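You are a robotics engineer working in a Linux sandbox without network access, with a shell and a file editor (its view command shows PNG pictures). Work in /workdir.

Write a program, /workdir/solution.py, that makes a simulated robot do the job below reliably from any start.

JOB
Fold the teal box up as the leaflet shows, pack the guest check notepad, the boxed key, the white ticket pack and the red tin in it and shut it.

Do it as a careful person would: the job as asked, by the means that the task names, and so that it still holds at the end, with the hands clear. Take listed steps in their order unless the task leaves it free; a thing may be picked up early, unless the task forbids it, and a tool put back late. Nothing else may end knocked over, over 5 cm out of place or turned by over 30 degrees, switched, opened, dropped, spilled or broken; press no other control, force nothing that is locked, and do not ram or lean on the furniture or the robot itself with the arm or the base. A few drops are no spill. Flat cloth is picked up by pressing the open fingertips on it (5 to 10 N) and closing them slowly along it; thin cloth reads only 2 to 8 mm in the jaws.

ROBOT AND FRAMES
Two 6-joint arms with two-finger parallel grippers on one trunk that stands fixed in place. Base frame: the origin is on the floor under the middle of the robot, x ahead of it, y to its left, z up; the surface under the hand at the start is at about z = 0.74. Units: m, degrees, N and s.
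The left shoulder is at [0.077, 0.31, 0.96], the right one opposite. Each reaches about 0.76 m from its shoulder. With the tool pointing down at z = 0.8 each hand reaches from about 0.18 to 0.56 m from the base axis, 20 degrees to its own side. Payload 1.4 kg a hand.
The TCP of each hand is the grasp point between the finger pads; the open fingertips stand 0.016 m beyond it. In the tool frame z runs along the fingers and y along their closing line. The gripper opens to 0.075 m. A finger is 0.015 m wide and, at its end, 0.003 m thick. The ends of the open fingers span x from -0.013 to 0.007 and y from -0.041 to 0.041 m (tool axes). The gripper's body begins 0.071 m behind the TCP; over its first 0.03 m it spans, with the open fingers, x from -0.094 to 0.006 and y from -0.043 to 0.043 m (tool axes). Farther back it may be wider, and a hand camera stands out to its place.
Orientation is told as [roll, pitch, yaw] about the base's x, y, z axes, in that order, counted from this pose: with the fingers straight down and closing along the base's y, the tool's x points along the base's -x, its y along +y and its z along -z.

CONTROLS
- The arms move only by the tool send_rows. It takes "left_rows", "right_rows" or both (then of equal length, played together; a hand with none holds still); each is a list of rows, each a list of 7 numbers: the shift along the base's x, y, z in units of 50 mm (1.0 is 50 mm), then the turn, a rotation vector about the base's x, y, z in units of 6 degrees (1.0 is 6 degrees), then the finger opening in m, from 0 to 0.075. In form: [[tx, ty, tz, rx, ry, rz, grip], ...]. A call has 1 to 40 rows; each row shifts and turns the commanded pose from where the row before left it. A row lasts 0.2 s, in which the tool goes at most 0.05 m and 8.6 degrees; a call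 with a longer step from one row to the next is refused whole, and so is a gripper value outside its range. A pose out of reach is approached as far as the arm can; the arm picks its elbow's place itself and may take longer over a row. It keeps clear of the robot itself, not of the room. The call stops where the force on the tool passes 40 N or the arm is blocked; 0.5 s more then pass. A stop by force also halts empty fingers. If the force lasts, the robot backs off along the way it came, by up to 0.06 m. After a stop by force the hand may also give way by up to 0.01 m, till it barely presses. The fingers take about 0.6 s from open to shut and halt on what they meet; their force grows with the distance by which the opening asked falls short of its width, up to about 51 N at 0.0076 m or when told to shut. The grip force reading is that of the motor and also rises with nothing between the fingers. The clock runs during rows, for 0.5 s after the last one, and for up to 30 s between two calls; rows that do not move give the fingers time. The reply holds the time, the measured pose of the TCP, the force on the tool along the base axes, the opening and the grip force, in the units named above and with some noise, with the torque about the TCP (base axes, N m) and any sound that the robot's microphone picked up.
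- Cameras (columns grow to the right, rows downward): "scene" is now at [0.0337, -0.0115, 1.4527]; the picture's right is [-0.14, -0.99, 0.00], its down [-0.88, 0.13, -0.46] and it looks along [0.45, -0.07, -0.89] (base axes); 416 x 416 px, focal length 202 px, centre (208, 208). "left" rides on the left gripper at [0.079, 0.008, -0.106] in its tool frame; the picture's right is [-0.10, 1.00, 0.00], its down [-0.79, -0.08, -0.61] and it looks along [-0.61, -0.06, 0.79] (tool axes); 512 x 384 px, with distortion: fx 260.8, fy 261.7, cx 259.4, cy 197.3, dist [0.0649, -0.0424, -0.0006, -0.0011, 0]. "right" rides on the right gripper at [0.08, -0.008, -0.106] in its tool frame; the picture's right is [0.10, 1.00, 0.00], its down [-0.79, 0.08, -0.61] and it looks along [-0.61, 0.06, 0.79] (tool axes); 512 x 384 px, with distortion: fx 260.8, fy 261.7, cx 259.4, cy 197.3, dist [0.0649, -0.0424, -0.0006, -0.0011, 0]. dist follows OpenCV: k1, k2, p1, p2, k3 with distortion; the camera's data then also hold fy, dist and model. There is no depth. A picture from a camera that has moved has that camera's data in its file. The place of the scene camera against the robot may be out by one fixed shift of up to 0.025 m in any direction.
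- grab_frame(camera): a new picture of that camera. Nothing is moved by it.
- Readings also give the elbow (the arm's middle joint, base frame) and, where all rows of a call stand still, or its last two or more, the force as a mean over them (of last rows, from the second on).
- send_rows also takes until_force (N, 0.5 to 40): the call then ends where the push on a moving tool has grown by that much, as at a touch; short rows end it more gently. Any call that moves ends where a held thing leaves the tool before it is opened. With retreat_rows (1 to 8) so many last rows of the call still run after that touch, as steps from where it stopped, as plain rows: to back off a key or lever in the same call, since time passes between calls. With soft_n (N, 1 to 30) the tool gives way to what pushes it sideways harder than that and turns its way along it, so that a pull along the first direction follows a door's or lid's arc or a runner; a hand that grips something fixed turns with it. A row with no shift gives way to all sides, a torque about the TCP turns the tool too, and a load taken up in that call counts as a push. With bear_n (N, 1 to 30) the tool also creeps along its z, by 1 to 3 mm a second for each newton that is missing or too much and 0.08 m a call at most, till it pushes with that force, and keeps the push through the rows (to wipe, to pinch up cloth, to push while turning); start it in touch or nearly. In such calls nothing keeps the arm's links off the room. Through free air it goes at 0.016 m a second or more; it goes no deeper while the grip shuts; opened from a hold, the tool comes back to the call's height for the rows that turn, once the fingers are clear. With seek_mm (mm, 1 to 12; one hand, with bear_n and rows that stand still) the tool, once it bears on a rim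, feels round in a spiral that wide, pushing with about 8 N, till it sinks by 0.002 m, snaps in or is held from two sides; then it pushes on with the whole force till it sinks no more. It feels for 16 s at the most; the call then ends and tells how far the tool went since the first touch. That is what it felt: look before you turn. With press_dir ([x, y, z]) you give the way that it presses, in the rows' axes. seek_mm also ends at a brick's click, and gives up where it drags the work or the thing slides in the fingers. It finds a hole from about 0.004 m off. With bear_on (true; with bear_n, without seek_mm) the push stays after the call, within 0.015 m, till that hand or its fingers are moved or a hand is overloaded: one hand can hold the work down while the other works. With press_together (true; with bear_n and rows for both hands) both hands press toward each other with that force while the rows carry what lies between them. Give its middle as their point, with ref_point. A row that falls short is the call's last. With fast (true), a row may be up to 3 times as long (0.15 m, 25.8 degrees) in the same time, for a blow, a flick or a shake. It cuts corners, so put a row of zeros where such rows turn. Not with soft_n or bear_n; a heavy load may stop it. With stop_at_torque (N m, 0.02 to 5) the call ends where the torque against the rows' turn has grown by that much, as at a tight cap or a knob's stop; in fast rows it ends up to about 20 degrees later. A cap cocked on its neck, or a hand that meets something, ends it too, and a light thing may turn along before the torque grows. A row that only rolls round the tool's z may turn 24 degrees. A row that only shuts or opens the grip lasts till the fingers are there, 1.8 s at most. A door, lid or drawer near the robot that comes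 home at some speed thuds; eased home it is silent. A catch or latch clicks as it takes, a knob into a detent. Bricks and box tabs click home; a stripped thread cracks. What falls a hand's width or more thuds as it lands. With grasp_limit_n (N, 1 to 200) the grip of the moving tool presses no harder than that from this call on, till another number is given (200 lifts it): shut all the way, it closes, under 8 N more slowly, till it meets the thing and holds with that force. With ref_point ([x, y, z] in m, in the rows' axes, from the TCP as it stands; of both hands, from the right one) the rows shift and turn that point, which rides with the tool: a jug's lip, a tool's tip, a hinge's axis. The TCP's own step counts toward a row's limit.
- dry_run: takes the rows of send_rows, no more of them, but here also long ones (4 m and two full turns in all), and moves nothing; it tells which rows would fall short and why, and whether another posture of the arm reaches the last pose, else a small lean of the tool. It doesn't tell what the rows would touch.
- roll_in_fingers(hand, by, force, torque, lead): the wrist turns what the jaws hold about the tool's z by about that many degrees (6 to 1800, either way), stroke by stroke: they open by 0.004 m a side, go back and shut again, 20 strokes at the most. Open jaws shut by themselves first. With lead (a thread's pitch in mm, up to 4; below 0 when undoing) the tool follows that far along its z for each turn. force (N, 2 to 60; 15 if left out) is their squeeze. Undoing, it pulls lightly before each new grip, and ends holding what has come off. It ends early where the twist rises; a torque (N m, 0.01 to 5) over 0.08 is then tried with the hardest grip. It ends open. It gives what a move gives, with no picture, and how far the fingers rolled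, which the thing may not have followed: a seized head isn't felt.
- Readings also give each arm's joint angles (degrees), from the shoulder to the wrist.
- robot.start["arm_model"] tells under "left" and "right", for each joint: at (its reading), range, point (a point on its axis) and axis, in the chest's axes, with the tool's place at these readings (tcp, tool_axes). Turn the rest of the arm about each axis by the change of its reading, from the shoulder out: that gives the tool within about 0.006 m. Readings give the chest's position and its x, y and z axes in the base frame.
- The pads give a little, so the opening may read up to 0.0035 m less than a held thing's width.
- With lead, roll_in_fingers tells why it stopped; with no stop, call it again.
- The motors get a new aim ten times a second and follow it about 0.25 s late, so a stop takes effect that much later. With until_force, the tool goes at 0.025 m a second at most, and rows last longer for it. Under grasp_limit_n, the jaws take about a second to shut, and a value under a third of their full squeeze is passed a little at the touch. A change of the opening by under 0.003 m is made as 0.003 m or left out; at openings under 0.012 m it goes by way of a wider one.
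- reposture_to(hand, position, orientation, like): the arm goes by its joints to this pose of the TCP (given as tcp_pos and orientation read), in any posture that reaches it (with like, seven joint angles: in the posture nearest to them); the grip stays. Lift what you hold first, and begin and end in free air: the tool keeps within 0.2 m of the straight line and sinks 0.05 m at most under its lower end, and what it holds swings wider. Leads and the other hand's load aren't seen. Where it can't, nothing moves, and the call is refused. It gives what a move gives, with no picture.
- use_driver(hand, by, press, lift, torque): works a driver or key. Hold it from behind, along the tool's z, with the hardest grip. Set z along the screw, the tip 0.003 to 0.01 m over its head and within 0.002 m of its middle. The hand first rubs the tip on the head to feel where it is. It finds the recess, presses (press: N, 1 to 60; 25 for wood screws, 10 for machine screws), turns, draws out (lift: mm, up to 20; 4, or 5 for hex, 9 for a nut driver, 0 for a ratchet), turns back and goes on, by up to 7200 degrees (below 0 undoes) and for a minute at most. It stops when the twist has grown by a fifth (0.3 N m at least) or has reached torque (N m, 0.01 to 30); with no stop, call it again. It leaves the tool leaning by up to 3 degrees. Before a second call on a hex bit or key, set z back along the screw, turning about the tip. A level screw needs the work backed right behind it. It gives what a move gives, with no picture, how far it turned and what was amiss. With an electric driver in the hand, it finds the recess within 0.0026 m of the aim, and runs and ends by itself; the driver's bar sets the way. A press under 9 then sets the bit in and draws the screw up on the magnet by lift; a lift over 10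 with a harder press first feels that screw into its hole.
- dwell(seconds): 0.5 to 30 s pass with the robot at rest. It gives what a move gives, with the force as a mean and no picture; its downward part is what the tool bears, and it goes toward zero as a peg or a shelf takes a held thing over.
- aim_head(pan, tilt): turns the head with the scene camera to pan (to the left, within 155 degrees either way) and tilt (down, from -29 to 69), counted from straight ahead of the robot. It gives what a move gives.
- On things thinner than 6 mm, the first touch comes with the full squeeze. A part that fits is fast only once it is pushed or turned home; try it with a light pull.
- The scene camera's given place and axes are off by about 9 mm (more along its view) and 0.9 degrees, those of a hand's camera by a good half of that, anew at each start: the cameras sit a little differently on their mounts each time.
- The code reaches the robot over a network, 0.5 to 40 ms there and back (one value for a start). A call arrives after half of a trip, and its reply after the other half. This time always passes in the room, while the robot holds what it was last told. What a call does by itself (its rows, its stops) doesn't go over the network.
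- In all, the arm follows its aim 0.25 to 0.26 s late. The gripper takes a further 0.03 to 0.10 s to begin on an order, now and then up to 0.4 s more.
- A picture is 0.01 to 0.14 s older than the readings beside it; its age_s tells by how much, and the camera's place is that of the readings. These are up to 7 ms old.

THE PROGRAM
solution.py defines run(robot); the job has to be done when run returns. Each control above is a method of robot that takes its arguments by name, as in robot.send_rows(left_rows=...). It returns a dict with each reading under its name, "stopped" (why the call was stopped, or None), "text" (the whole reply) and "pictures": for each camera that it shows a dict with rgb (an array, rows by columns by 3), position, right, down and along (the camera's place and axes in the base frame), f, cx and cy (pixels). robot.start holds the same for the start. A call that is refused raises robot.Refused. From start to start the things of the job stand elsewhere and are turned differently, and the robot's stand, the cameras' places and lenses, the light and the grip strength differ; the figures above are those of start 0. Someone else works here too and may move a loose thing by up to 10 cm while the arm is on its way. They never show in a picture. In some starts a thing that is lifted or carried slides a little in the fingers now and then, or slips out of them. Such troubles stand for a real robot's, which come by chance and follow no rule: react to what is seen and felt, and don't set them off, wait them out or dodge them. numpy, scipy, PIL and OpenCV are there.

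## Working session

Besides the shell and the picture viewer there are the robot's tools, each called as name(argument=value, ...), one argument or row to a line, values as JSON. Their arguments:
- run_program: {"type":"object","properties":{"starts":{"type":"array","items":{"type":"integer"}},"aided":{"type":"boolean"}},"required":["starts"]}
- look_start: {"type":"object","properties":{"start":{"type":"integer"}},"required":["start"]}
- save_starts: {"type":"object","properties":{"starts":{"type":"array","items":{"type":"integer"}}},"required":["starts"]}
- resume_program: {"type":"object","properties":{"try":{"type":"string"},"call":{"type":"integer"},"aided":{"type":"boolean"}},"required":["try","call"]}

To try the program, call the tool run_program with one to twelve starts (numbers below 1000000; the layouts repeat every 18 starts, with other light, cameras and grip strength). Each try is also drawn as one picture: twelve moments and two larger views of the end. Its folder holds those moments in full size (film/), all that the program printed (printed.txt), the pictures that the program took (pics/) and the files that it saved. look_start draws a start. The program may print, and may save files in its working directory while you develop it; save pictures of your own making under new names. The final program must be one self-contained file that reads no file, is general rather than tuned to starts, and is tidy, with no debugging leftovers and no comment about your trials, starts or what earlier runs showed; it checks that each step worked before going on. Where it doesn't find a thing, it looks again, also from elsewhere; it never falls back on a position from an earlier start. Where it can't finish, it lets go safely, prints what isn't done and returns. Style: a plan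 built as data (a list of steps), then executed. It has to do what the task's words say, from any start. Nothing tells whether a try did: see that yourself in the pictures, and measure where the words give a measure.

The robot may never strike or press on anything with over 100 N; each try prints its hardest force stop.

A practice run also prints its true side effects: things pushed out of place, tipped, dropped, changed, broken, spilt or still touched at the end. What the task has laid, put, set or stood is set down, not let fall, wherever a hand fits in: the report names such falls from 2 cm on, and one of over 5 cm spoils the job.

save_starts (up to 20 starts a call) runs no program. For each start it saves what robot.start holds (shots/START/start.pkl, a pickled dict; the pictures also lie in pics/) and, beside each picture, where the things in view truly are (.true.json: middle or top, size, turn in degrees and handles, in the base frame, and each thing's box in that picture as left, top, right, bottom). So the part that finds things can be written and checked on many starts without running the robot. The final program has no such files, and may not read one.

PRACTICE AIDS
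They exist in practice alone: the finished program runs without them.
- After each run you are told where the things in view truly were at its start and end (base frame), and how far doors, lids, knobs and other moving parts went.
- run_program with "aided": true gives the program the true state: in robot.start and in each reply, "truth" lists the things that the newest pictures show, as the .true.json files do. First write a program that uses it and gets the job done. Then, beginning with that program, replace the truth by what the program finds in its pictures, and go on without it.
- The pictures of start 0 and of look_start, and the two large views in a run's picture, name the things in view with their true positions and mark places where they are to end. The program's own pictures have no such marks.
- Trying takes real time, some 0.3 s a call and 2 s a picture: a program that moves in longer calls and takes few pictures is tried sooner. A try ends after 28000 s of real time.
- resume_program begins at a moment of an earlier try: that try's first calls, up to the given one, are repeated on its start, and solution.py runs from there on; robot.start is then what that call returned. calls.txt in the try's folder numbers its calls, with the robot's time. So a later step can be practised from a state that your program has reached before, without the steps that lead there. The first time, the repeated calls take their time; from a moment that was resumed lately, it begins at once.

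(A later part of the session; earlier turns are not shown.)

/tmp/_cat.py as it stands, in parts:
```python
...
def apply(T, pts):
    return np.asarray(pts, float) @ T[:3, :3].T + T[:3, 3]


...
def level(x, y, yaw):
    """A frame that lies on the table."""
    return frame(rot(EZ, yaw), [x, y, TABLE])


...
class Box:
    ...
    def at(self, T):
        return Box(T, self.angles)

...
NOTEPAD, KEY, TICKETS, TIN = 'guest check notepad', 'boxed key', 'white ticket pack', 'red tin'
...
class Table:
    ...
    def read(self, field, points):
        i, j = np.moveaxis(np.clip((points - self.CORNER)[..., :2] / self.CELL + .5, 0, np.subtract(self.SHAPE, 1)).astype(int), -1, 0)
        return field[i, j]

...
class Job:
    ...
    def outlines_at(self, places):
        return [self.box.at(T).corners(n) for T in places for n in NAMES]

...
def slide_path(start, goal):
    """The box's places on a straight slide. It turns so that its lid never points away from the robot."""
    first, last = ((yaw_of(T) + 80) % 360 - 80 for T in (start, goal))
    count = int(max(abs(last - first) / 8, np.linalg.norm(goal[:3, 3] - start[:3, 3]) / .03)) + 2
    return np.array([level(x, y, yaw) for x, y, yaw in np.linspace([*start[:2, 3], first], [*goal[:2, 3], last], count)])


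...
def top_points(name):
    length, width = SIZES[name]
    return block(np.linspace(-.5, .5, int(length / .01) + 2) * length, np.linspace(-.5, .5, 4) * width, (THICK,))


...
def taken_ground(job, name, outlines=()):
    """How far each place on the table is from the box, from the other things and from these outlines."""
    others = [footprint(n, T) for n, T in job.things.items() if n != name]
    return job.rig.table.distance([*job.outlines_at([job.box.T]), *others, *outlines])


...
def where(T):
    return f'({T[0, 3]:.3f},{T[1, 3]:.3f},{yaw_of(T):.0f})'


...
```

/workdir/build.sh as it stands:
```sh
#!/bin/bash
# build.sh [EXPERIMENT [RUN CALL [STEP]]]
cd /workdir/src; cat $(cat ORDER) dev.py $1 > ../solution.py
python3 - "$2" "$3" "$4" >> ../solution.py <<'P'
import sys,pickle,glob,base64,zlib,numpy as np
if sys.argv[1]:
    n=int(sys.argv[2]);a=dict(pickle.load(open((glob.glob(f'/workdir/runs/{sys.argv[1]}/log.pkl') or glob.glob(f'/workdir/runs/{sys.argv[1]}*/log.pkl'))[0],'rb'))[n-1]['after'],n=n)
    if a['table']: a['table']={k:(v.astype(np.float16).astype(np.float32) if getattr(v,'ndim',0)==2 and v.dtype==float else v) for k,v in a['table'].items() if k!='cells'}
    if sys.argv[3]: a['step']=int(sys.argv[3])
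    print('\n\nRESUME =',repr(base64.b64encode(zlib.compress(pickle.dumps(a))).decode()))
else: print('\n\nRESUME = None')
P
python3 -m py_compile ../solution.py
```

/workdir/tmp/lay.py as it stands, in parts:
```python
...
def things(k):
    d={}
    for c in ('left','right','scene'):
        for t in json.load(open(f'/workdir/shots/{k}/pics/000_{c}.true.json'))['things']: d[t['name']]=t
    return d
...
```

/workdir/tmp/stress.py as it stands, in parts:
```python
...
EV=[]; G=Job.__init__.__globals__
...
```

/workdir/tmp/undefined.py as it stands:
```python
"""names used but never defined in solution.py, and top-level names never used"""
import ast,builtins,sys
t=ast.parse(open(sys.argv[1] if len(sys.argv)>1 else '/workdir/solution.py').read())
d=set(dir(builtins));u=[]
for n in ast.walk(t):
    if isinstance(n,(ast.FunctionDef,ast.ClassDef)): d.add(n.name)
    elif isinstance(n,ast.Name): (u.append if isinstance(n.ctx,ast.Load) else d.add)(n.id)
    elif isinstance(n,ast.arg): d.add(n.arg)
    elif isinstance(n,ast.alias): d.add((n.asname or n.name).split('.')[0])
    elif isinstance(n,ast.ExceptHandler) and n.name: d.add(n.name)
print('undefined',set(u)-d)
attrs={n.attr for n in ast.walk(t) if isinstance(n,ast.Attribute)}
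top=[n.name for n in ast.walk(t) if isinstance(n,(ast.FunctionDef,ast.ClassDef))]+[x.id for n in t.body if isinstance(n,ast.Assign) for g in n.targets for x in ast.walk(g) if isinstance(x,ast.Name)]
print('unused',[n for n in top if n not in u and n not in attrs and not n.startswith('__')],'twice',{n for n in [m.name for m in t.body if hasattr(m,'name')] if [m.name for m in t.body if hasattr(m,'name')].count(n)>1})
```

```bash
cd /workdir && cat > tmp/t9.py <<'E'
from stress import *
import stress
stress.RNG=np.random.default_rng(0)
for trial in range(14):
    job=at('099_start1087',156); EV.clear(); t=time.time()
    R=stress.RNG
    if trial:
        n=[TIN,TICKETS,NOTEPAD][trial%3]; job.things[n]=level(R.uniform(.57,.66),R.uniform(.02,.1),R.uniform(0,180))
        if job.rig.table.read(taken_ground(job,n),apply(job.things[n],top_points(n))).min()<.005: continue
    try: G['clear_away'](job,job.outlines_at(slide_path(job.box.T,level(.425,-.28,45)))); r='ok'
    except Failed as e: r=e
    print(trial,r,EV,[where(T) for T in job.things.values()],round(time.time()-t,1))
E
python3 tmp/t9.py; (OMP_NUM_THREADS=1 timeout 500 python3 tmp/stress4.py 1 4 1 2 3 6 8 9 12 15 16 > tmp/s4.txt 2>&1; grep -c " ok " tmp/s4.txt; grep -v " ok " tmp/s4.txt | cut -c1-260)
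```

```text
0 ok ['key:l30'] ['(0.471,0.111,26)', '(0.617,0.078,166)', '(0.712,0.139,6)', '(0.594,0.154,-8)'] 0.5
1 ok ['key:r30'] ['(0.471,0.111,26)', '(0.617,-0.154,59)', '(0.571,0.085,164)', '(0.594,0.154,-8)'] 0.5
2 ok ['key:l0'] ['(0.654,0.085,0)', '(0.389,0.141,178)', '(0.712,0.139,6)', '(0.594,0.154,-8)'] 0.1
3 ok ['key:r30'] ['(0.471,0.111,26)', '(0.615,-0.156,60)', '(0.712,0.139,6)', '(0.586,0.089,97)'] 0.5
4 ok ['key:r30'] ['(0.471,0.111,26)', '(0.619,-0.157,59)', '(0.581,0.074,116)', '(0.594,0.154,-8)'] 0.5
5 ok ['key:l0'] ['(0.658,0.075,117)', '(0.384,0.141,180)', '(0.712,0.139,6)', '(0.594,0.154,-8)'] 0.1
6 ok ['key:r30'] ['(0.471,0.111,26)', '(0.617,-0.163,61)', '(0.712,0.139,6)', '(0.635,0.062,56)'] 0.4
7 ok ['key:r30'] ['(0.471,0.111,26)', '(0.617,-0.154,60)', '(0.602,0.066,58)', '(0.594,0.154,-8)'] 0.4
8 ok ['key:l0'] ['(0.650,0.038,112)', '(0.373,0.135,-179)', '(0.712,0.139,6)', '(0.594,0.154,-8)'] 0.1
9 ok ['key:r30'] ['(0.471,0.111,26)', '(0.614,-0.164,61)', '(0.712,0.139,6)', '(0.592,0.090,11)'] 0.4
10 ok ['key:l30'] ['(0.471,0.111,26)', '(0.605,0.095,-162)', '(0.642,0.038,9)', '(0.594,0.154,-8)'] 0.4
11 ok ['key:l0'] ['(0.622,0.044,121)', '(0.374,0.135,-179)', '(0.712,0.139,6)', '(0.594,0.154,-8)'] 0.2
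12 ok ['key:r30'] ['(0.471,0.111,26)', '(0.622,-0.158,63)', '(0.712,0.139,6)', '(0.579,0.070,167)'] 0.4
13 ok ['key:l30'] ['(0.471,0.111,26)', '(0.585,0.036,120)', '(0.660,0.096,83)', '(0.594,0.154,-8)'] 0.4
73
```

```bash
cd /workdir && ./build.sh "" && python3 tmp/undefined.py
```

```text
undefined set()
unused ['run', 'run'] twice {'run'}
```

run_program(
  starts=[1103,1104,1105,1106,1107,1110,1111,1113,1114,1117,1118,1123],
)

```text
start 1103: the program ran to its end; ended at 1349 s after 766 calls; force stops 1, the hardest at 40 N; side effects: none; picture: runs/100_start1103/film.png
truly, at the start (base frame, m): teal box middle [0.424, -0.185, 0.741], turned -167.0 degrees; guest check notepad middle [0.521, 0.139, 0.748], turned -79.0 degrees; teal box inside top [0.424, -0.186, 0.742], turned -167.0 degrees; boxed key middle [0.365, 0.148, 0.748], turned 172.0 degrees; white ticket pack middle [0.651, 0.155, 0.748], turned 156.0 degrees; red tin middle [0.628, 0.068, 0.748], turned -110.0 degrees; teal box right front ear middle [0.276, -0.116, 0.741], turned to -0.0 degrees (shut 90.0, open 0.0); teal box front wall middle [0.4, -0.085, 0.741], turned to -0.0 degrees (shut 90.0, open 0.0); teal box wall top middle [0.393, -0.056, 0.741], turned to -0.0 degrees (shut 90.0, open 0.0); teal box right side middle [0.299, -0.214, 0.741], turned to 0.0 degrees (shut 90.0, open 0.0); teal box inner wall middle [0.387, -0.028, 0.741], turned to -0.0 degrees (shut 90.0, open 0.0); teal box right back ear middle [0.322, -0.313, 0.741], turned to 0.0 degrees (shut 90.0, open 0.0); teal box back wall middle [0.447, -0.284, 0.741], turned to -0.0 degrees (shut 90.0, open 0.0); teal box left front ear middle [0.525, -0.057, 0.741], turned to -0.0 degrees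 (shut 90.0, open 0.0); teal box left side middle [0.549, -0.155, 0.741], turned to 0.0 degrees (shut 90.0, open 0.0); teal box left back ear middle [0.572, -0.254, 0.741], turned to 0.0 degrees (shut 90.0, open 0.0)
truly, at the end (base frame, m): red tin middle [0.426, -0.288, 0.766], turned 10.0 degrees; teal box left lid wing middle [0.346, -0.351, 0.774], turned to 93.3 degrees (shut 90.0, open 0.0); teal box left side middle [0.342, -0.355, 0.769], turned to 89.4 degrees (shut 90.0, open 0.0); teal box wall top middle [0.461, -0.39, 0.796], turned to 87.3 degrees (shut 90.0, open 0.0); teal box lid middle [0.436, -0.316, 0.795], turned to 93.0 degrees (shut 90.0, open 0.0); short divider middle [0.366, -0.625, 0.755], turned -90.0 degrees; teal box lid flap middle [0.459, -0.384, 0.77], turned to 86.9 degrees (shut 90.0, open 0.0); teal box inner wall middle [0.46, -0.387, 0.769], turned to 91.9 degrees (shut 90.0, open 0.0); teal box front wall middle [0.462, -0.392, 0.769], turned to 89.5 degrees (shut 90.0, open 0.0); short divider middle [0.4, -0.625, 0.755], turned -90.0 degrees; divider rest middle [0.4, -0.625, 0.746], turned -90.0 degrees; teal box back wall middle [0.413, -0.25, 0.769], turned to 87.9 degrees (shut 90.0, open 0.0); long divider middle [0.434, -0.625, 0.755], turned -90.0 degrees; teal box right lid wing middle [0.528, -0.287, 0.774], turned to 91.9 degrees (shut 90.0, open 0.0); teal box right side middle [0.533, -0.288, 0.769], turned to 89.4 degrees (shut 90.0, open 0.0); keepsake box lid middle [0.57, -0.612, 0.756], turned -89.0 degrees
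truly, parts that move: teal box right front ear turns from 90 (shut) to 0 (open) degrees: -0 at the start, -12.4 to 152.8 on the way, 89.6 at the end; teal box front wall turns from 90 (shut) to 0 (open) degrees: -0 at the start, -0.2 to 90.5 on the way, 89.5 at the end; teal box wall top turns from 90 (shut) to 0 (open) degrees: -0 at the start, -0.8 to 89 on the way, 87.3 at the end; teal box right side turns from 90 (shut) to 0 (open) degrees: 0 at the start, 0 to 143.6 on the way, 89.4 at the end; teal box inner wall turns from 90 (shut) to 0 (open) degrees: -0 at the start, -0 to 128.1 on the way, 91.9 at the end; teal box right back ear turns from 90 (shut) to 0 (open) degrees: 0 at the start, -12.4 to 146.8 on the way, 86 at the end; teal box back wall turns from 90 (shut) to 0 (open) degrees: -0 at the start, -0.8 to 90.4 on the way, 87.9 at the end; teal box left front ear turns from 90 (shut) to 0 (open) degrees: -0 at the start, -23.9 to 152.2 on the way, 89.6 at the end
done 766

start 1104: the program ran to its end; ended at 1474 s after 842 calls; force stops 1, the hardest at 40 N; side effects: none; picture: runs/100_start1104/film.png
truly, at the start (base frame, m): teal box middle [0.387, -0.209, 0.741], turned -169.0 degrees; guest check notepad middle [0.501, 0.137, 0.748], turned 115.0 degrees; teal box inside top [0.388, -0.211, 0.742], turned -169.0 degrees; boxed key middle [0.341, 0.12, 0.748], turned -60.0 degrees; white ticket pack middle [0.621, 0.134, 0.748], turned 110.0 degrees; red tin middle [0.5, 0.003, 0.748], turned -44.0 degrees; teal box front wall middle [0.367, -0.109, 0.741], turned to -0.0 degrees (shut 90.0, open 0.0); teal box right front ear middle [0.242, -0.135, 0.741], turned to -0.0 degrees (shut 90.0, open 0.0);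 teal box wall top middle [0.361, -0.08, 0.741], turned to -0.0 degrees (shut 90.0, open 0.0); teal box inner wall middle [0.355, -0.051, 0.741], turned to -0.0 degrees (shut 90.0, open 0.0); teal box right side middle [0.261, -0.235, 0.741], turned to 0.0 degrees (shut 90.0, open 0.0); teal box left front ear middle [0.493, -0.085, 0.741], turned to -0.0 degrees (shut 90.0, open 0.0); teal box back wall middle [0.408, -0.31, 0.741], turned to -0.0 degrees (shut 90.0, open 0.0); teal box right back ear middle [0.282, -0.334, 0.741], turned to 0.0 degrees (shut 90.0, open 0.0); teal box left side middle [0.513, -0.184, 0.741], turned to 0.0 degrees (shut 90.0, open 0.0); teal box left back ear middle [0.533, -0.284, 0.741], turned to 0.0 degrees (shut 90.0, open 0.0)
truly, at the end (base frame, m): white ticket pack middle [0.397, -0.381, 0.766], turned -70.0 degrees; red tin middle [0.38, -0.323, 0.766], turned 21.0 degrees; teal box left lid wing middle [0.299, -0.386, 0.774], turned to 95.7 degrees (shut 90.0, open 0.0); teal box left side middle [0.295, -0.39, 0.769], turned to 90.8 degrees (shut 90.0, open 0.0); teal box wall top middle [0.414, -0.424, 0.796], turned to 87.6 degrees (shut 90.0, open 0.0); teal box lid middle [0.388, -0.351, 0.795], turned to 92.5 degrees (shut 90.0, open 0.0); teal box lid flap middle [0.412, -0.418, 0.771], turned to 87.3 degrees (shut 90.0, open 0.0); teal box inner wall middle [0.413, -0.421, 0.769], turned to 91.7 degrees (shut 90.0, open 0.0); teal box front wall middle [0.415, -0.426, 0.769], turned to 89.5 degrees (shut 90.0, open 0.0); teal box back wall middle [0.364, -0.285, 0.769], turned to 87.9 degrees (shut 90.0, open 0.0); short divider middle [0.316, -0.675, 0.755], turned -90.0 degrees; short divider middle [0.35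, -0.675, 0.755], turned -90.0 degrees; teal box right lid wing middle [0.48, -0.322, 0.774], turned to 93.8 degrees (shut 90.0, open 0.0); divider rest middle [0.35, -0.675, 0.746], turned -90.0 degrees; teal box right side middle [0.485, -0.322, 0.769], turned to 89.3 degrees (shut 90.0, open 0.0); long divider middle [0.384, -0.675, 0.755], turned -90.0 degrees
truly, parts that move: teal box front wall turns from 90 (shut) to 0 (open) degrees: -0 at the start, -0.3 to 90.5 on the way, 89.5 at the end; teal box right front ear turns from 90 (shut) to 0 (open) degrees: -0 at the start, -27.7 to 147.9 on the way, 89.6 at the end; teal box wall top turns from 90 (shut) to 0 (open) degrees: -0 at the start, -0.9 to 88.5 on the way, 87.6 at the end; teal box inner wall turns from 90 (shut) to 0 (open) degrees: -0 at the start, -0.6 to 128.7 on the way, 91.7 at the end; teal box right side turns from 90 (shut) to 0 (open) degrees: 0 at the start, 0 to 149.2 on the way, 89.3 at the end; teal box left front ear turns from 90 (shut) to 0 (open) degrees: -0 at the start, -9.7 to 152.6 on the way, 89.6 at the end; teal box back wall turns from 90 (shut) to 0 (open) degrees: -0 at the start, -0.8 to 90.4 on the way, 87.9 at the end; teal box right back ear turns from 90 (shut) to 0 (open) degrees: 0 at the start, -27.7 to 148.8 on the way, 90 at the end
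325 Trying again: the fingers did not get hold of the inner.
done 842

start 1105: the program ran to its end; ended at 1385 s after 785 calls; force stops 0; side effects: none; picture: runs/100_start1105/film.png
truly, at the start (base frame, m): teal box middle [0.447, -0.277, 0.741], turned -9.0 degrees; guest check notepad middle [0.469, 0.109, 0.748], turned 116.0 degrees; teal box inside top [0.448, -0.275, 0.742], turned -9.0 degrees; boxed key middle [0.339, 0.009, 0.75], turned 90.0 degrees; white ticket pack middle [0.712, 0.138, 0.748], turned 96.0 degrees; red tin middle [0.598, 0.155, 0.748], turned -18.0 degrees; teal box left back ear middle [0.337, -0.156, 0.741], turned to 0.0 degrees (shut 90.0, open 0.0); teal box left side middle [0.32, -0.256, 0.741], turned to -0.0 degrees (shut 90.0, open 0.0); teal box back wall middle [0.463, -0.176, 0.741], turned to 0.0 degrees (shut 90.0, open 0.0); teal box left lid wing middle [0.362, -0.056, 0.741], turned to -0.0 degrees (shut 90.0, open 0.0); teal box lid middle [0.479, -0.078, 0.741], turned to -0.0 degrees (shut 90.0, open 0.0); teal box left front ear middle [0.305, -0.357, 0.741], turned to 0.0 degrees (shut 90.0, open 0.0); teal box front wall middle [0.431, -0.378, 0.741], turned to -0.0 degrees (shut 90.0, open 0.0); teal box lid flap middle [0.494, 0.015, 0.741], turned to 0.0 degrees (shut 90.0, open 0.0); teal box right back ear middle [0.59, -0.196, 0.741], turned to 0.0 degrees (shut 90.0, open 0.0); teal box wall top middle [0.427, -0.407, 0.741], turned to 0.0 degrees (shut 90.0, open 0.0)
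truly, at the end (base frame, m): red tin middle [0.409, -0.332, 0.766], turned -77.0 degrees; teal box left lid wing middle [0.324, -0.383, 0.775], turned to 92.5 degrees (shut 90.0, open 0.0); teal box left side middle [0.32, -0.386, 0.769], turned to 89.3 degrees (shut 90.0, open 0.0); teal box wall top middle [0.437, -0.43, 0.796], turned to 88.3 degrees (shut 90.0, open 0.0); teal box lid middle [0.416, -0.354, 0.796], turned to 92.1 degrees (shut 90.0, open 0.0); teal box lid flap middle [0.435, -0.424, 0.773], turned to 87.7 degrees (shut 90.0, open 0.0); teal box inner wall middle [0.436, -0.427, 0.769], turned to 90.9 degrees (shut 90.0, open 0.0); teal box front wall middle [0.437, -0.432, 0.769], turned to 89.5 degrees (shut 90.0, open 0.0); teal box back wall middle [0.398, -0.287, 0.769], turned to 87.8 degrees (shut 90.0, open 0.0); teal box right side middle [0.515, -0.333, 0.769], turned to 89.3 degrees (shut 90.0, open 0.0); short divider middle [0.366, -0.725, 0.755], turned -90.0 degrees; short divider middle [0.4, -0.725, 0.755], turned -90.0 degrees; divider rest middle [0.4, -0.725, 0.746], turned -90.0 degrees; long divider middle [0.434, -0.725, 0.755], turned -90.0 degrees
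truly, parts that move: teal box left back ear turns from 90 (shut) to 0 (open) degrees: 0 at the start, -13.5 to 152.4 on the way, 88.7 at the end; teal box left side turns from 90 (shut) to 0 (open) degrees: -0 at the start, -0 to 144.4 on the way, 89.3 at the end; teal box back wall turns from 90 (shut) to 0 (open) degrees: 0 at the start, -2.1 to 90.4 on the way, 87.8 at the end; teal box left lid wing turns from 90 (shut) to 0 (open) degrees: -0 at the start, -0 to 155.9 on the way, 92.5 at the end; teal box lid turns from 90 (shut) to 0 (open) degrees: -0 at the start, -1.2 to 92.1 on the way, 92.1 at the end; teal box left front ear turns from 90 (shut) to 0 (open) degrees: 0 at the start, -13.5 to 152.8 on the way, 89.6 at the end; teal box front wall turns from 90 (shut) to 0 (open) degrees: -0 at the start, -0.9 to 90.5 on the way, 89.5 at the end; teal box lid flap turns from 90 (shut) to 0 (open) degrees: 0 at the start, -0.1 to 105.4 on the way, 87.7 at the end
done 785

start 1106: the program ran to its end; ended at 1207 s after 676 calls; force stops 0; side effects: none; picture: runs/100_start1106/film.png
truly, at the start (base frame, m): teal box middle [0.376, -0.389, 0.741], turned 2.0 degrees; guest check notepad middle [0.379, 0.043, 0.748], turned 139.0 degrees; teal box inside top [0.376, -0.388, 0.742], turned 2.0 degrees; boxed key middle [0.616, 0.057, 0.748], turned 48.0 degrees; white ticket pack middle [0.5, 0.131, 0.748], turned -98.0 degrees; red tin middle [0.517, -0.064, 0.748], turned 4.0 degrees; teal box lid middle [0.37, -0.189, 0.741], turned to 0.0 degrees (shut 90.0, open 0.0); teal box back wall middle [0.373, -0.287, 0.741], turned to -0.0 degrees (shut 90.0, open 0.0); teal box left lid wing middle [0.251, -0.189, 0.741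], turned to 0.0 degrees (shut 90.0, open 0.0); teal box left back ear middle [0.245, -0.292, 0.741], turned to 0.0 degrees (shut 90.0, open 0.0); teal box lid flap middle [0.367, -0.094, 0.741], turned to -0.0 degrees (shut 90.0, open 0.0); teal box left side middle [0.248, -0.394, 0.741], turned to 0.0 degrees (shut 90.0, open 0.0); teal box right lid wing middle [0.489, -0.181, 0.741], turned to 0.0 degrees (shut 90.0, open 0.0); teal box right back ear middle [0.501, -0.284, 0.741], turned to 0.0 degrees (shut 90.0, open 0.0); teal box right side middle [0.505, -0.385, 0.741], turned to 0.0 degrees (shut 90.0, open 0.0); teal box front wall middle [0.38, -0.492, 0.741], turned to -0.0 degrees (shut 90.0, open 0.0)
truly, at the end (base frame, m): white ticket pack middle [0.371, -0.411, 0.766], turned -78.0 degrees; red tin middle [0.361, -0.352, 0.766], turned 23.0 degrees; teal box left lid wing middle [0.277, -0.401, 0.782], turned to 93.7 degrees (shut 90.0, open 0.0); teal box left side middle [0.271, -0.402, 0.769], turned to 89.1 degrees (shut 90.0, open 0.0); teal box lid middle [0.37, -0.376, 0.803], turned to 86.8 degrees (shut 90.0, open 0.0); teal box wall top middle [0.385, -0.454, 0.796], turned to 86.7 degrees (shut 90.0, open 0.0); teal box lid flap middle [0.384, -0.447, 0.786], turned to 91.8 degrees (shut 90.0, open 0.0); teal box inner wall middle [0.385, -0.451, 0.769], turned to 92.6 degrees (shut 90.0, open 0.0); teal box front wall middle [0.386, -0.456, 0.769], turned to 89.5 degrees (shut 90.0, open 0.0); teal box back wall middle [0.356, -0.308, 0.769], turned to 87.6 degrees (shut 90.0, open 0.0); teal box right side middle [0.47, -0.363, 0.769], turned to 89.1 degrees (shut 90.0, open 0.0); short divider middle [0.316, -0.725, 0.755], turned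 -90.0 degrees; short divider middle [0.35, -0.725, 0.755], turned -90.0 degrees; divider rest middle [0.35, -0.725, 0.746], turned -90.0 degrees; long divider middle [0.384, -0.725, 0.755], turned -90.0 degrees
truly, parts that move: teal box lid turns from 90 (shut) to 0 (open) degrees: 0 at the start, -1.6 to 86.8 on the way, 86.8 at the end; teal box back wall turns from 90 (shut) to 0 (open) degrees: -0 at the start, -0.4 to 90.4 on the way, 87.6 at the end; teal box left lid wing turns from 90 (shut) to 0 (open) degrees: 0 at the start, 0 to 158 on the way, 93.7 at the end; teal box left back ear turns from 90 (shut) to 0 (open) degrees: 0 at the start, -23.3 to 152.4 on the way, 88.6 at the end; teal box lid flap turns from 90 (shut) to 0 (open) degrees: -0 at the start, -0 to 107 on the way, 91.8 at the end; teal box left side turns from 90 (shut) to 0 (open) degrees: 0 at the start, 0 to 147.5 on the way, 89.1 at the end; teal box right lid wing turns from 90 (shut) to 0 (open) degrees: 0 at the start, 0 to 160.3 on the way, 95.7 at the end; teal box right back ear turns from 90 (shut) to 0 (open) degrees: 0 at the start, -22.1 to 150.5 on the way, 87.9 at the end
done 676

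start 1107: the program ran to its end; ended at 1405 s after 769 calls; force stops 0; side effects: none; picture: runs/100_start1107/film.png
truly, at the start (base frame, m): teal box middle [0.486, -0.332, 0.741], turned 38.0 degrees; guest check notepad middle [0.552, 0.13, 0.748], turned -171.0 degrees; teal box inside top [0.485, -0.331, 0.742], turned 38.0 degrees; boxed key middle [0.4, 0.094, 0.748], turned 91.0 degrees; white ticket pack middle [0.681, 0.037, 0.748], turned -118.0 degrees; red tin middle [0.519, 0.012, 0.748], turned -148.0 degrees; teal box lid flap middle [0.305, -0.099, 0.741], turned to 0.0 degrees (shut 90.0, open 0.0); teal box left lid wing middle [0.267, -0.244, 0.741], turned to 0.0 degrees (shut 90.0, open 0.0); teal box lid middle [0.363, -0.174, 0.741], turned to 0.0 degrees (shut 90.0, open 0.0); teal box right lid wing middle [0.454, -0.098, 0.741], turned to 0.0 degrees (shut 90.0, open 0.0); teal box left back ear middle [0.322, -0.331, 0.741], turned to 0.0 degrees (shut 90.0, open 0.0); teal box back wall middle [0.423, -0.252, 0.741], turned to -0.0 degrees (shut 90.0, open 0.0); teal box right back ear middle [0.525, -0.173, 0.741], turned to 0.0 degrees (shut 90.0, open 0.0); teal box left side middle [0.384, -0.411, 0.741], turned to 0.0 degrees (shut 90.0, open 0.0); teal box right side middle [0.587, -0.253, 0.741], turned to -0.0 degrees (shut 90.0, open 0.0); teal box left front ear middle [0.447, -0.491, 0.741], turned to -0.0 degrees (shut 90.0, open 0.0)
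truly, at the end (base frame, m): white ticket pack middle [0.479, -0.34, 0.766], turned -75.0 degrees; red tin middle [0.465, -0.283, 0.766], turned -117.0 degrees; teal box left lid wing middle [0.379, -0.34, 0.776], turned to 94.2 degrees (shut 90.0, open 0.0); teal box left side middle [0.374, -0.343, 0.769], turned to 89.2 degrees (shut 90.0, open 0.0); teal box wall top middle [0.491, -0.388, 0.796], turned to 86.8 degrees (shut 90.0, open 0.0); teal box lid middle [0.471, -0.312, 0.797], turned to 91.1 degrees (shut 90.0, open 0.0); teal box lid flap middle [0.489, -0.381, 0.775], turned to 88.7 degrees (shut 90.0, open 0.0); teal box front wall middle [0.491, -0.39, 0.769], turned to 89.5 degrees (shut 90.0, open 0.0); teal box back wall middle [0.453, -0.244, 0.769], turned to 87.8 degrees (shut 90.0, open 0.0); short divider middle [0.416, -0.675, 0.755], turned -90.0 degrees; short divider middle [0.45, -0.675, 0.755], turned -90.0 degrees; divider rest middle [0.45, -0.675, 0.746], turned -90.0 degrees; long divider middle [0.484, -0.675, 0.755], turned -90.0 degrees; teal box right lid wing middle [0.564, -0.291, 0.776], turned to 94.9 degrees (shut 90.0, open 0.0); teal box right side middle [0.57, -0.291, 0.769], turned to 89.2 degrees (shut 90.0, open 0.0)
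truly, parts that move: teal box lid flap turns from 90 (shut) to 0 (open) degrees: 0 at the start, 0 to 119 on the way, 88.7 at the end; teal box left lid wing turns from 90 (shut) to 0 (open) degrees: 0 at the start, 0 to 158.5 on the way, 94.2 at the end; teal box lid turns from 90 (shut) to 0 (open) degrees: 0 at the start, -1.8 to 91.1 on the way, 91.1 at the end; teal box right lid wing turns from 90 (shut) to 0 (open) degrees: 0 at the start, 0 to 159.4 on the way, 94.9 at the end; teal box left back ear turns from 90 (shut) to 0 (open) degrees: 0 at the start, -27.7 to 152.5 on the way, 88.7 at the end; teal box back wall turns from 90 (shut) to 0 (open) degrees: -0 at the start, -1 to 90.4 on the way, 87.8 at the end; teal box right back ear turns from 90 (shut) to 0 (open) degrees: 0 at the start, -8.8 to 149.7 on the way, 90 at the end; teal box left side turns from 90 (shut) to 0 (open) degrees: 0 at the start, 0 to 150.2 on the way, 89.2 at the end
done 769

start 1110: the program ran to its end; ended at 1190 s after 684 calls; force stops 0; side effects: none; picture: runs/100_start1110/film.png
truly, at the start (base frame, m): teal box middle [0.342, -0.277, 0.741], turned -9.0 degrees; guest check notepad middle [0.563, 0.017, 0.748], turned -119.0 degrees; teal box inside top [0.342, -0.276, 0.742], turned -9.0 degrees; boxed key middle [0.247, 0.076, 0.748], turned -99.0 degrees; white ticket pack middle [0.398, 0.131, 0.748], turned 80.0 degrees; red tin middle [0.239, -0.055, 0.75], turned -145.0 degrees; teal box back wall middle [0.359, -0.177, 0.741], turned to -0.0 degrees (shut 90.0, open 0.0); teal box left side middle [0.215, -0.256, 0.741], turned to 0.0 degrees (shut 90.0, open 0.0); teal box right side middle [0.469, -0.299, 0.741],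 turned to -0.0 degrees (shut 90.0, open 0.0); teal box front wall middle [0.325, -0.378, 0.741], turned to -0.0 degrees (shut 90.0, open 0.0); teal box left back ear middle [0.232, -0.156, 0.741], turned to 0.0 degrees (shut 90.0, open 0.0); teal box right back ear middle [0.485, -0.198, 0.741], turned to 0.0 degrees (shut 90.0, open 0.0); teal box wall top middle [0.32, -0.408, 0.741], turned to -0.0 degrees (shut 90.0, open 0.0); teal box lid middle [0.375, -0.079, 0.741], turned to 0.0 degrees (shut 90.0, open 0.0); teal box left front ear middle [0.199, -0.356, 0.741], turned to -0.0 degrees (shut 90.0, open 0.0); teal box right front ear middle [0.452, -0.399, 0.741], turned to -0.0 degrees (shut 90.0, open 0.0)
truly, at the end (base frame, m): guest check notepad middle [0.37, -0.348, 0.75], turned 107.0 degrees; red tin middle [0.37, -0.35, 0.766], turned -113.0 degrees; teal box left lid wing middle [0.284, -0.405, 0.773], turned to 95.1 degrees (shut 90.0, open 0.0); teal box left side middle [0.28, -0.409, 0.769], turned to 89.4 degrees (shut 90.0, open 0.0); teal box wall top middle [0.398, -0.449, 0.796], turned to 87.8 degrees (shut 90.0, open 0.0); teal box lid middle [0.375, -0.374, 0.795], turned to 93.2 degrees (shut 90.0, open 0.0); teal box lid flap middle [0.396, -0.443, 0.77], turned to 86.7 degrees (shut 90.0, open 0.0); teal box inner wall middle [0.397, -0.446, 0.769], turned to 91.4 degrees (shut 90.0, open 0.0); teal box front wall middle [0.398, -0.451, 0.769], turned to 89.5 degrees (shut 90.0, open 0.0); teal box back wall middle [0.355, -0.307, 0.769], turned to 87.9 degrees (shut 90.0, open 0.0); teal box right lid wing middle [0.469, -0.35, 0.773], turned to 91.4 degrees (shut 90.0, open 0.0); teal box right back ear middle [0.425, -0.29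, 0.769], turned to 89.6 degrees (shut 90.0, open 0.0); teal box right side middle [0.474, -0.351, 0.769], turned to 89.4 degrees (shut 90.0, open 0.0); short divider middle [0.266, -0.725, 0.755], turned -90.0 degrees; short divider middle [0.3, -0.725, 0.755], turned -90.0 degrees; long divider middle [0.334, -0.725, 0.755], turned -90.0 degrees
truly, parts that move: teal box back wall turns from 90 (shut) to 0 (open) degrees: -0 at the start, -0.7 to 90.4 on the way, 87.9 at the end; teal box left side turns from 90 (shut) to 0 (open) degrees: 0 at the start, 0 to 146.6 on the way, 89.4 at the end; teal box right side turns from 90 (shut) to 0 (open) degrees: -0 at the start, -0 to 148.1 on the way, 89.4 at the end; teal box front wall turns from 90 (shut) to 0 (open) degrees: -0 at the start, -0.2 to 90.5 on the way, 89.5 at the end; teal box left back ear turns from 90 (shut) to 0 (open) degrees: 0 at the start, -6.4 to 152.7 on the way, 88.8 at the end; teal box right back ear turns from 90 (shut) to 0 (open) degrees: 0 at the start, -25.1 to 148.9 on the way, 89.6 at the end; teal box wall top turns from 90 (shut) to 0 (open) degrees: -0 at the start, -0.4 to 89.1 on the way, 87.8 at the end; teal box lid turns from 90 (shut) to 0 (open) degrees: 0 at the start, -1.4 to 93.2 on the way, 93.2 at the end
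done 684

start 1111: the program ran to its end; ended at 1162 s after 661 calls; force stops 1, the hardest at 40 N; side effects: none; picture: runs/100_start1111/film.png
truly, at the start (base frame, m): teal box middle [0.405, -0.343, 0.741], turned 3.0 degrees; guest check notepad middle [0.367, 0.122, 0.748], turned 31.0 degrees; teal box inside top [0.405, -0.342, 0.742], turned 3.0 degrees; boxed key middle [0.257, 0.08, 0.748], turned -89.0 degrees; white ticket pack middle [0.46, 0.024, 0.748], turned -9.0 degrees; red tin middle [0.505, 0.14, 0.748], turned 125.0 degrees; teal box left lid wing middle [0.277, -0.144, 0.741], turned to 0.0 degrees (shut 90.0, open 0.0); teal box left back ear middle [0.272, -0.248, 0.741], turned to 0.0 degrees (shut 90.0, open 0.0); teal box lid middle [0.396, -0.142, 0.741], turned to 0.0 degrees (shut 90.0, open 0.0); teal box back wall middle [0.4, -0.241, 0.741], turned to -0.0 degrees (shut 90.0, open 0.0); teal box lid flap middle [0.391, -0.048, 0.741], turned to -0.0 degrees (shut 90.0, open 0.0); teal box left side middle [0.277, -0.349, 0.741], turned to 0.0 degrees (shut 90.0, open 0.0); teal box right lid wing middle [0.514, -0.133, 0.741], turned to 0.0 degrees (shut 90.0, open 0.0); teal box right back ear middle [0.528, -0.236, 0.741], turned to 0.0 degrees (shut 90.0, open 0.0); teal box left front ear middle [0.282, -0.45, 0.741], turned to -0.0 degrees (shut 90.0, open 0.0); teal box right side middle [0.534, -0.337, 0.741], turned to 0.0 degrees (shut 90.0, open 0.0)
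truly, at the end (base frame, m): red tin middle [0.369, -0.344, 0.766], turned 162.0 degrees; teal box left lid wing middle [0.292, -0.407, 0.774], turned to 92.9 degrees (shut 90.0, open 0.0); teal box left side middle [0.288, -0.41, 0.769], turned to 89.4 degrees (shut 90.0, open 0.0); teal box lid middle [0.381, -0.369, 0.795], turned to 92.9 degrees (shut 90.0, open 0.0); teal box wall top middle [0.409, -0.442, 0.796], turned to 87.1 degrees (shut 90.0, open 0.0); teal box inner wall middle [0.408, -0.44, 0.769], turned to 92.1 degrees (shut 90.0, open 0.0); teal box front wall middle [0.409, -0.444, 0.769], turned to 89.5 degrees (shut 90.0, open 0.0); teal box back wall middle [0.356, -0.304, 0.769], turned to 87.9 degrees (shut 90.0, open 0.0); teal box right side middle [0.478, -0.339, 0.769], turned to 89.7 degrees (shut 90.0, open 0.0); short divider middle [0.266, -0.725, 0.755], turned -90.0 degrees; short divider middle [0.3, -0.725, 0.755], turned -90.0 degrees; long divider middle [0.334, -0.725, 0.755], turned -90.0 degrees; divider rest middle [0.3, -0.725, 0.746], turned -90.0 degrees; keepsake box lid middle [0.47, -0.708, 0.756], turned -90.0 degrees
truly, parts that move: teal box left lid wing turns from 90 (shut) to 0 (open) degrees: 0 at the start, 0 to 156.8 on the way, 92.9 at the end; teal box left back ear turns from 90 (shut) to 0 (open) degrees: 0 at the start, -14.8 to 151.9 on the way, 88.5 at the end; teal box lid turns from 90 (shut) to 0 (open) degrees: 0 at the start, -1.1 to 92.9 on the way, 92.9 at the end; teal box back wall turns from 90 (shut) to 0 (open) degrees: -0 at the start, -0.3 to 90.4 on the way, 87.9 at the end; teal box lid flap turns from 90 (shut) to 0 (open) degrees: -0 at the start, -0.1 to 106.6 on the way, 87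 at the end; teal box left side turns from 90 (shut) to 0 (open) degrees: 0 at the start, 0 to 145.1 on the way, 89.4 at the end; teal box right lid wing turns from 90 (shut) to 0 (open) degrees: 0 at the start, 0 to 158.7 on the way, 94.7 at the end; teal box right back ear turns from 90 (shut) to 0 (open) degrees: 0 at the start, -11.1 to 152.8 on the way, 85.8 at the end
done 661

start 1113: the program ran to its end; ended at 1178 s after 670 calls; force stops 0; side effects: none; picture: runs/100_start1113/film.png
truly, at the start (base frame, m): teal box middle [0.387, -0.188, 0.741], turned -18.0 degrees; guest check notepad middle [0.439, 0.121, 0.75], turned -90.0 degrees; teal box inside top [0.387, -0.186, 0.742], turned -18.0 degrees; boxed key middle [0.315, 0.125, 0.748], turned 63.0 degrees; white ticket pack middle [0.612, 0.144, 0.748], turned 91.0 degrees; red tin middle [0.598, 0.233, 0.748], turned 119.0 degrees; teal box left back ear middle [0.297, -0.051, 0.741], turned to 0.0 degrees (shut 90.0, open 0.0); teal box left side middle [0.265, -0.147, 0.741], turned to 0.0 degrees (shut 90.0, open 0.0); teal box left lid wing middle [0.338, 0.044, 0.741], turned to 0.0 degrees (shut 90.0, open 0.0); teal box back wall middle [0.419, -0.09, 0.741], turned to -0.0 degrees (shut 90.0, open 0.0); teal box left front ear middle [0.233, -0.244, 0.741], turned to 0.0 degrees (shut 90.0, open 0.0); teal box lid middle [0.449, 0.003, 0.741], turned to -0.0 degrees (shut 90.0, open 0.0); teal box front wall middle [0.355, -0.285, 0.741], turned to -0.0 degrees (shut 90.0, open 0.0); teal box wall top middle [0.346, -0.313, 0.741], turned to -0.0 degrees (shut 90.0, open 0.0); teal box lid flap middle [0.479, 0.093, 0.741], turned to -0.0 degrees (shut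 90.0, open 0.0); teal box inner wall middle [0.336, -0.341, 0.741], turned to -0.0 degrees (shut 90.0, open 0.0)
truly, at the end (base frame, m): red tin middle [0.398, -0.304, 0.766], turned 159.0 degrees; teal box left lid wing middle [0.328, -0.368, 0.774], turned to 96.8 degrees (shut 90.0, open 0.0); teal box left side middle [0.323, -0.372, 0.769], turned to 89.4 degrees (shut 90.0, open 0.0); teal box wall top middle [0.445, -0.396, 0.796], turned to 87.0 degrees (shut 90.0, open 0.0); teal box lid middle [0.413, -0.325, 0.795], turned to 93.0 degrees (shut 90.0, open 0.0); short divider middle [0.316, -0.625, 0.755], turned -90.0 degrees; teal box lid flap middle [0.443, -0.391, 0.77], turned to 86.9 degrees (shut 90.0, open 0.0); teal box inner wall middle [0.444, -0.394, 0.769], turned to 92.3 degrees (shut 90.0, open 0.0); teal box front wall middle [0.446, -0.398, 0.769], turned to 89.5 degrees (shut 90.0, open 0.0); short divider middle [0.35, -0.625, 0.755], turned -90.0 degrees; divider rest middle [0.35, -0.625, 0.746], turned -90.0 degrees; long divider middle [0.384, -0.625, 0.755], turned -90.0 degrees; teal box back wall middle [0.384, -0.262, 0.769], turned to 87.9 degrees (shut 90.0, open 0.0); teal box right side middle [0.507, -0.288, 0.769], turned to 89.4 degrees (shut 90.0, open 0.0); keepsake box lid middle [0.52, -0.608, 0.756], turned -90.0 degrees
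truly, parts that move: teal box left back ear turns from 90 (shut) to 0 (open) degrees: 0 at the start, -20.8 to 152.7 on the way, 90 at the end; teal box left side turns from 90 (shut) to 0 (open) degrees: 0 at the start, 0 to 146.6 on the way, 89.4 at the end; teal box left lid wing turns from 90 (shut) to 0 (open) degrees: 0 at the start, 0 to 163.1 on the way, 96.8 at the end; teal box back wall turns from 90 (shut) to 0 (open) degrees: -0 at the start, -0.4 to 90.4 on the way, 87.9 at the end; teal box left front ear turns from 90 (shut) to 0 (open) degrees: 0 at the start, -6.8 to 152.7 on the way, 89.6 at the end; teal box lid turns from 90 (shut) to 0 (open) degrees: -0 at the start, -1.6 to 93 on the way, 93 at the end; teal box front wall turns from 90 (shut) to 0 (open) degrees: -0 at the start, -0.4 to 91.3 on the way, 89.5 at the end; teal box wall top turns from 90 (shut) to 0 (open) degrees: -0 at the start, -1.3 to 88.9 on the way, 87 at the end
done 670

start 1114: the program ran to its end; ended at 1212 s after 665 calls; force stops 0; side effects: none; picture: runs/100_start1114/film.png
truly, at the start (base frame, m): teal box middle [0.43, -0.277, 0.741], turned 15.0 degrees; guest check notepad middle [0.46, 0.153, 0.748], turned -28.0 degrees; teal box inside top [0.43, -0.276, 0.742], turned 15.0 degrees; boxed key middle [0.333, 0.161, 0.748], turned -73.0 degrees; white ticket pack middle [0.551, 0.19, 0.748], turned 160.0 degrees; red tin middle [0.67, 0.078, 0.748], turned 168.0 degrees; teal box left lid wing middle [0.263, -0.11, 0.741], turned to 0.0 degrees (shut 90.0, open 0.0); teal box lid middle [0.378, -0.083, 0.741], turned to 0.0 degrees (shut 90.0, open 0.0); teal box left back ear middle [0.28, -0.212, 0.741], turned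 to 0.0 degrees (shut 90.0, open 0.0); teal box back wall middle [0.404, -0.178, 0.741], turned to -0.0 degrees (shut 90.0, open 0.0); teal box lid flap middle [0.354, 0.008, 0.741], turned to -0.0 degrees (shut 90.0, open 0.0); teal box left side middle [0.306, -0.31, 0.741], turned to 0.0 degrees (shut 90.0, open 0.0); teal box right lid wing middle [0.492, -0.049, 0.741], turned to 0.0 degrees (shut 90.0, open 0.0); teal box right back ear middle [0.528, -0.146, 0.741], turned to 0.0 degrees (shut 90.0, open 0.0); teal box right side middle [0.554, -0.244, 0.741], turned to 0.0 degrees (shut 90.0, open 0.0); teal box left front ear middle [0.332, -0.408, 0.741], turned to -0.0 degrees (shut 90.0, open 0.0)
truly, at the end (base frame, m): red tin middle [0.363, -0.361, 0.766], turned 108.0 degrees; teal box left lid wing middle [0.282, -0.415, 0.774], turned to 94.0 degrees (shut 90.0, open 0.0); teal box left side middle [0.277, -0.418, 0.769], turned to 89.5 degrees (shut 90.0, open 0.0); teal box lid middle [0.374, -0.389, 0.795], turned to 93.0 degrees (shut 90.0, open 0.0); teal box wall top middle [0.392, -0.465, 0.796], turned to 88.5 degrees (shut 90.0, open 0.0); teal box lid flap middle [0.391, -0.459, 0.77], turned to 87.0 degrees (shut 90.0, open 0.0); teal box inner wall middle [0.391, -0.463, 0.769], turned to 90.8 degrees (shut 90.0, open 0.0); teal box front wall middle [0.393, -0.468, 0.769], turned to 89.5 degrees (shut 90.0, open 0.0); teal box back wall middle [0.358, -0.321, 0.769], turned to 87.9 degrees (shut 90.0, open 0.0); teal box right side middle [0.474, -0.372, 0.769], turned to 89.4 degrees (shut 90.0, open 0.0); short divider middle [0.316, -0.675, 0.755], turned -90.0 degrees; short divider middle [0.35, -0.675, 0.755], turned -90.0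 degrees; divider rest middle [0.35, -0.675, 0.746], turned -90.0 degrees; long divider middle [0.384, -0.675, 0.755], turned -90.0 degrees; keepsake box lid middle [0.52, -0.658, 0.756], turned -90.0 degrees
truly, parts that move: teal box left lid wing turns from 90 (shut) to 0 (open) degrees: 0 at the start, 0 to 158.2 on the way, 94 at the end; teal box lid turns from 90 (shut) to 0 (open) degrees: 0 at the start, -1.6 to 93 on the way, 93 at the end; teal box left back ear turns from 90 (shut) to 0 (open) degrees: 0 at the start, -11.7 to 152.1 on the way, 84.1 at the end; teal box back wall turns from 90 (shut) to 0 (open) degrees: -0 at the start, -1.2 to 90.4 on the way, 87.9 at the end; teal box lid flap turns from 90 (shut) to 0 (open) degrees: -0 at the start, -0.1 to 125.9 on the way, 87 at the end; teal box left side turns from 90 (shut) to 0 (open) degrees: 0 at the start, 0 to 143.6 on the way, 89.5 at the end; teal box right lid wing turns from 90 (shut) to 0 (open) degrees: 0 at the start, 0 to 159.9 on the way, 95.5 at the end; teal box right back ear turns from 90 (shut) to 0 (open) degrees: 0 at the start, -10.4 to 150.6 on the way, 87.9 at the end
done 665

start 1117: the program ran to its end; ended at 1206 s after 688 calls; force stops 0; side effects: none; picture: runs/100_start1117/film.png
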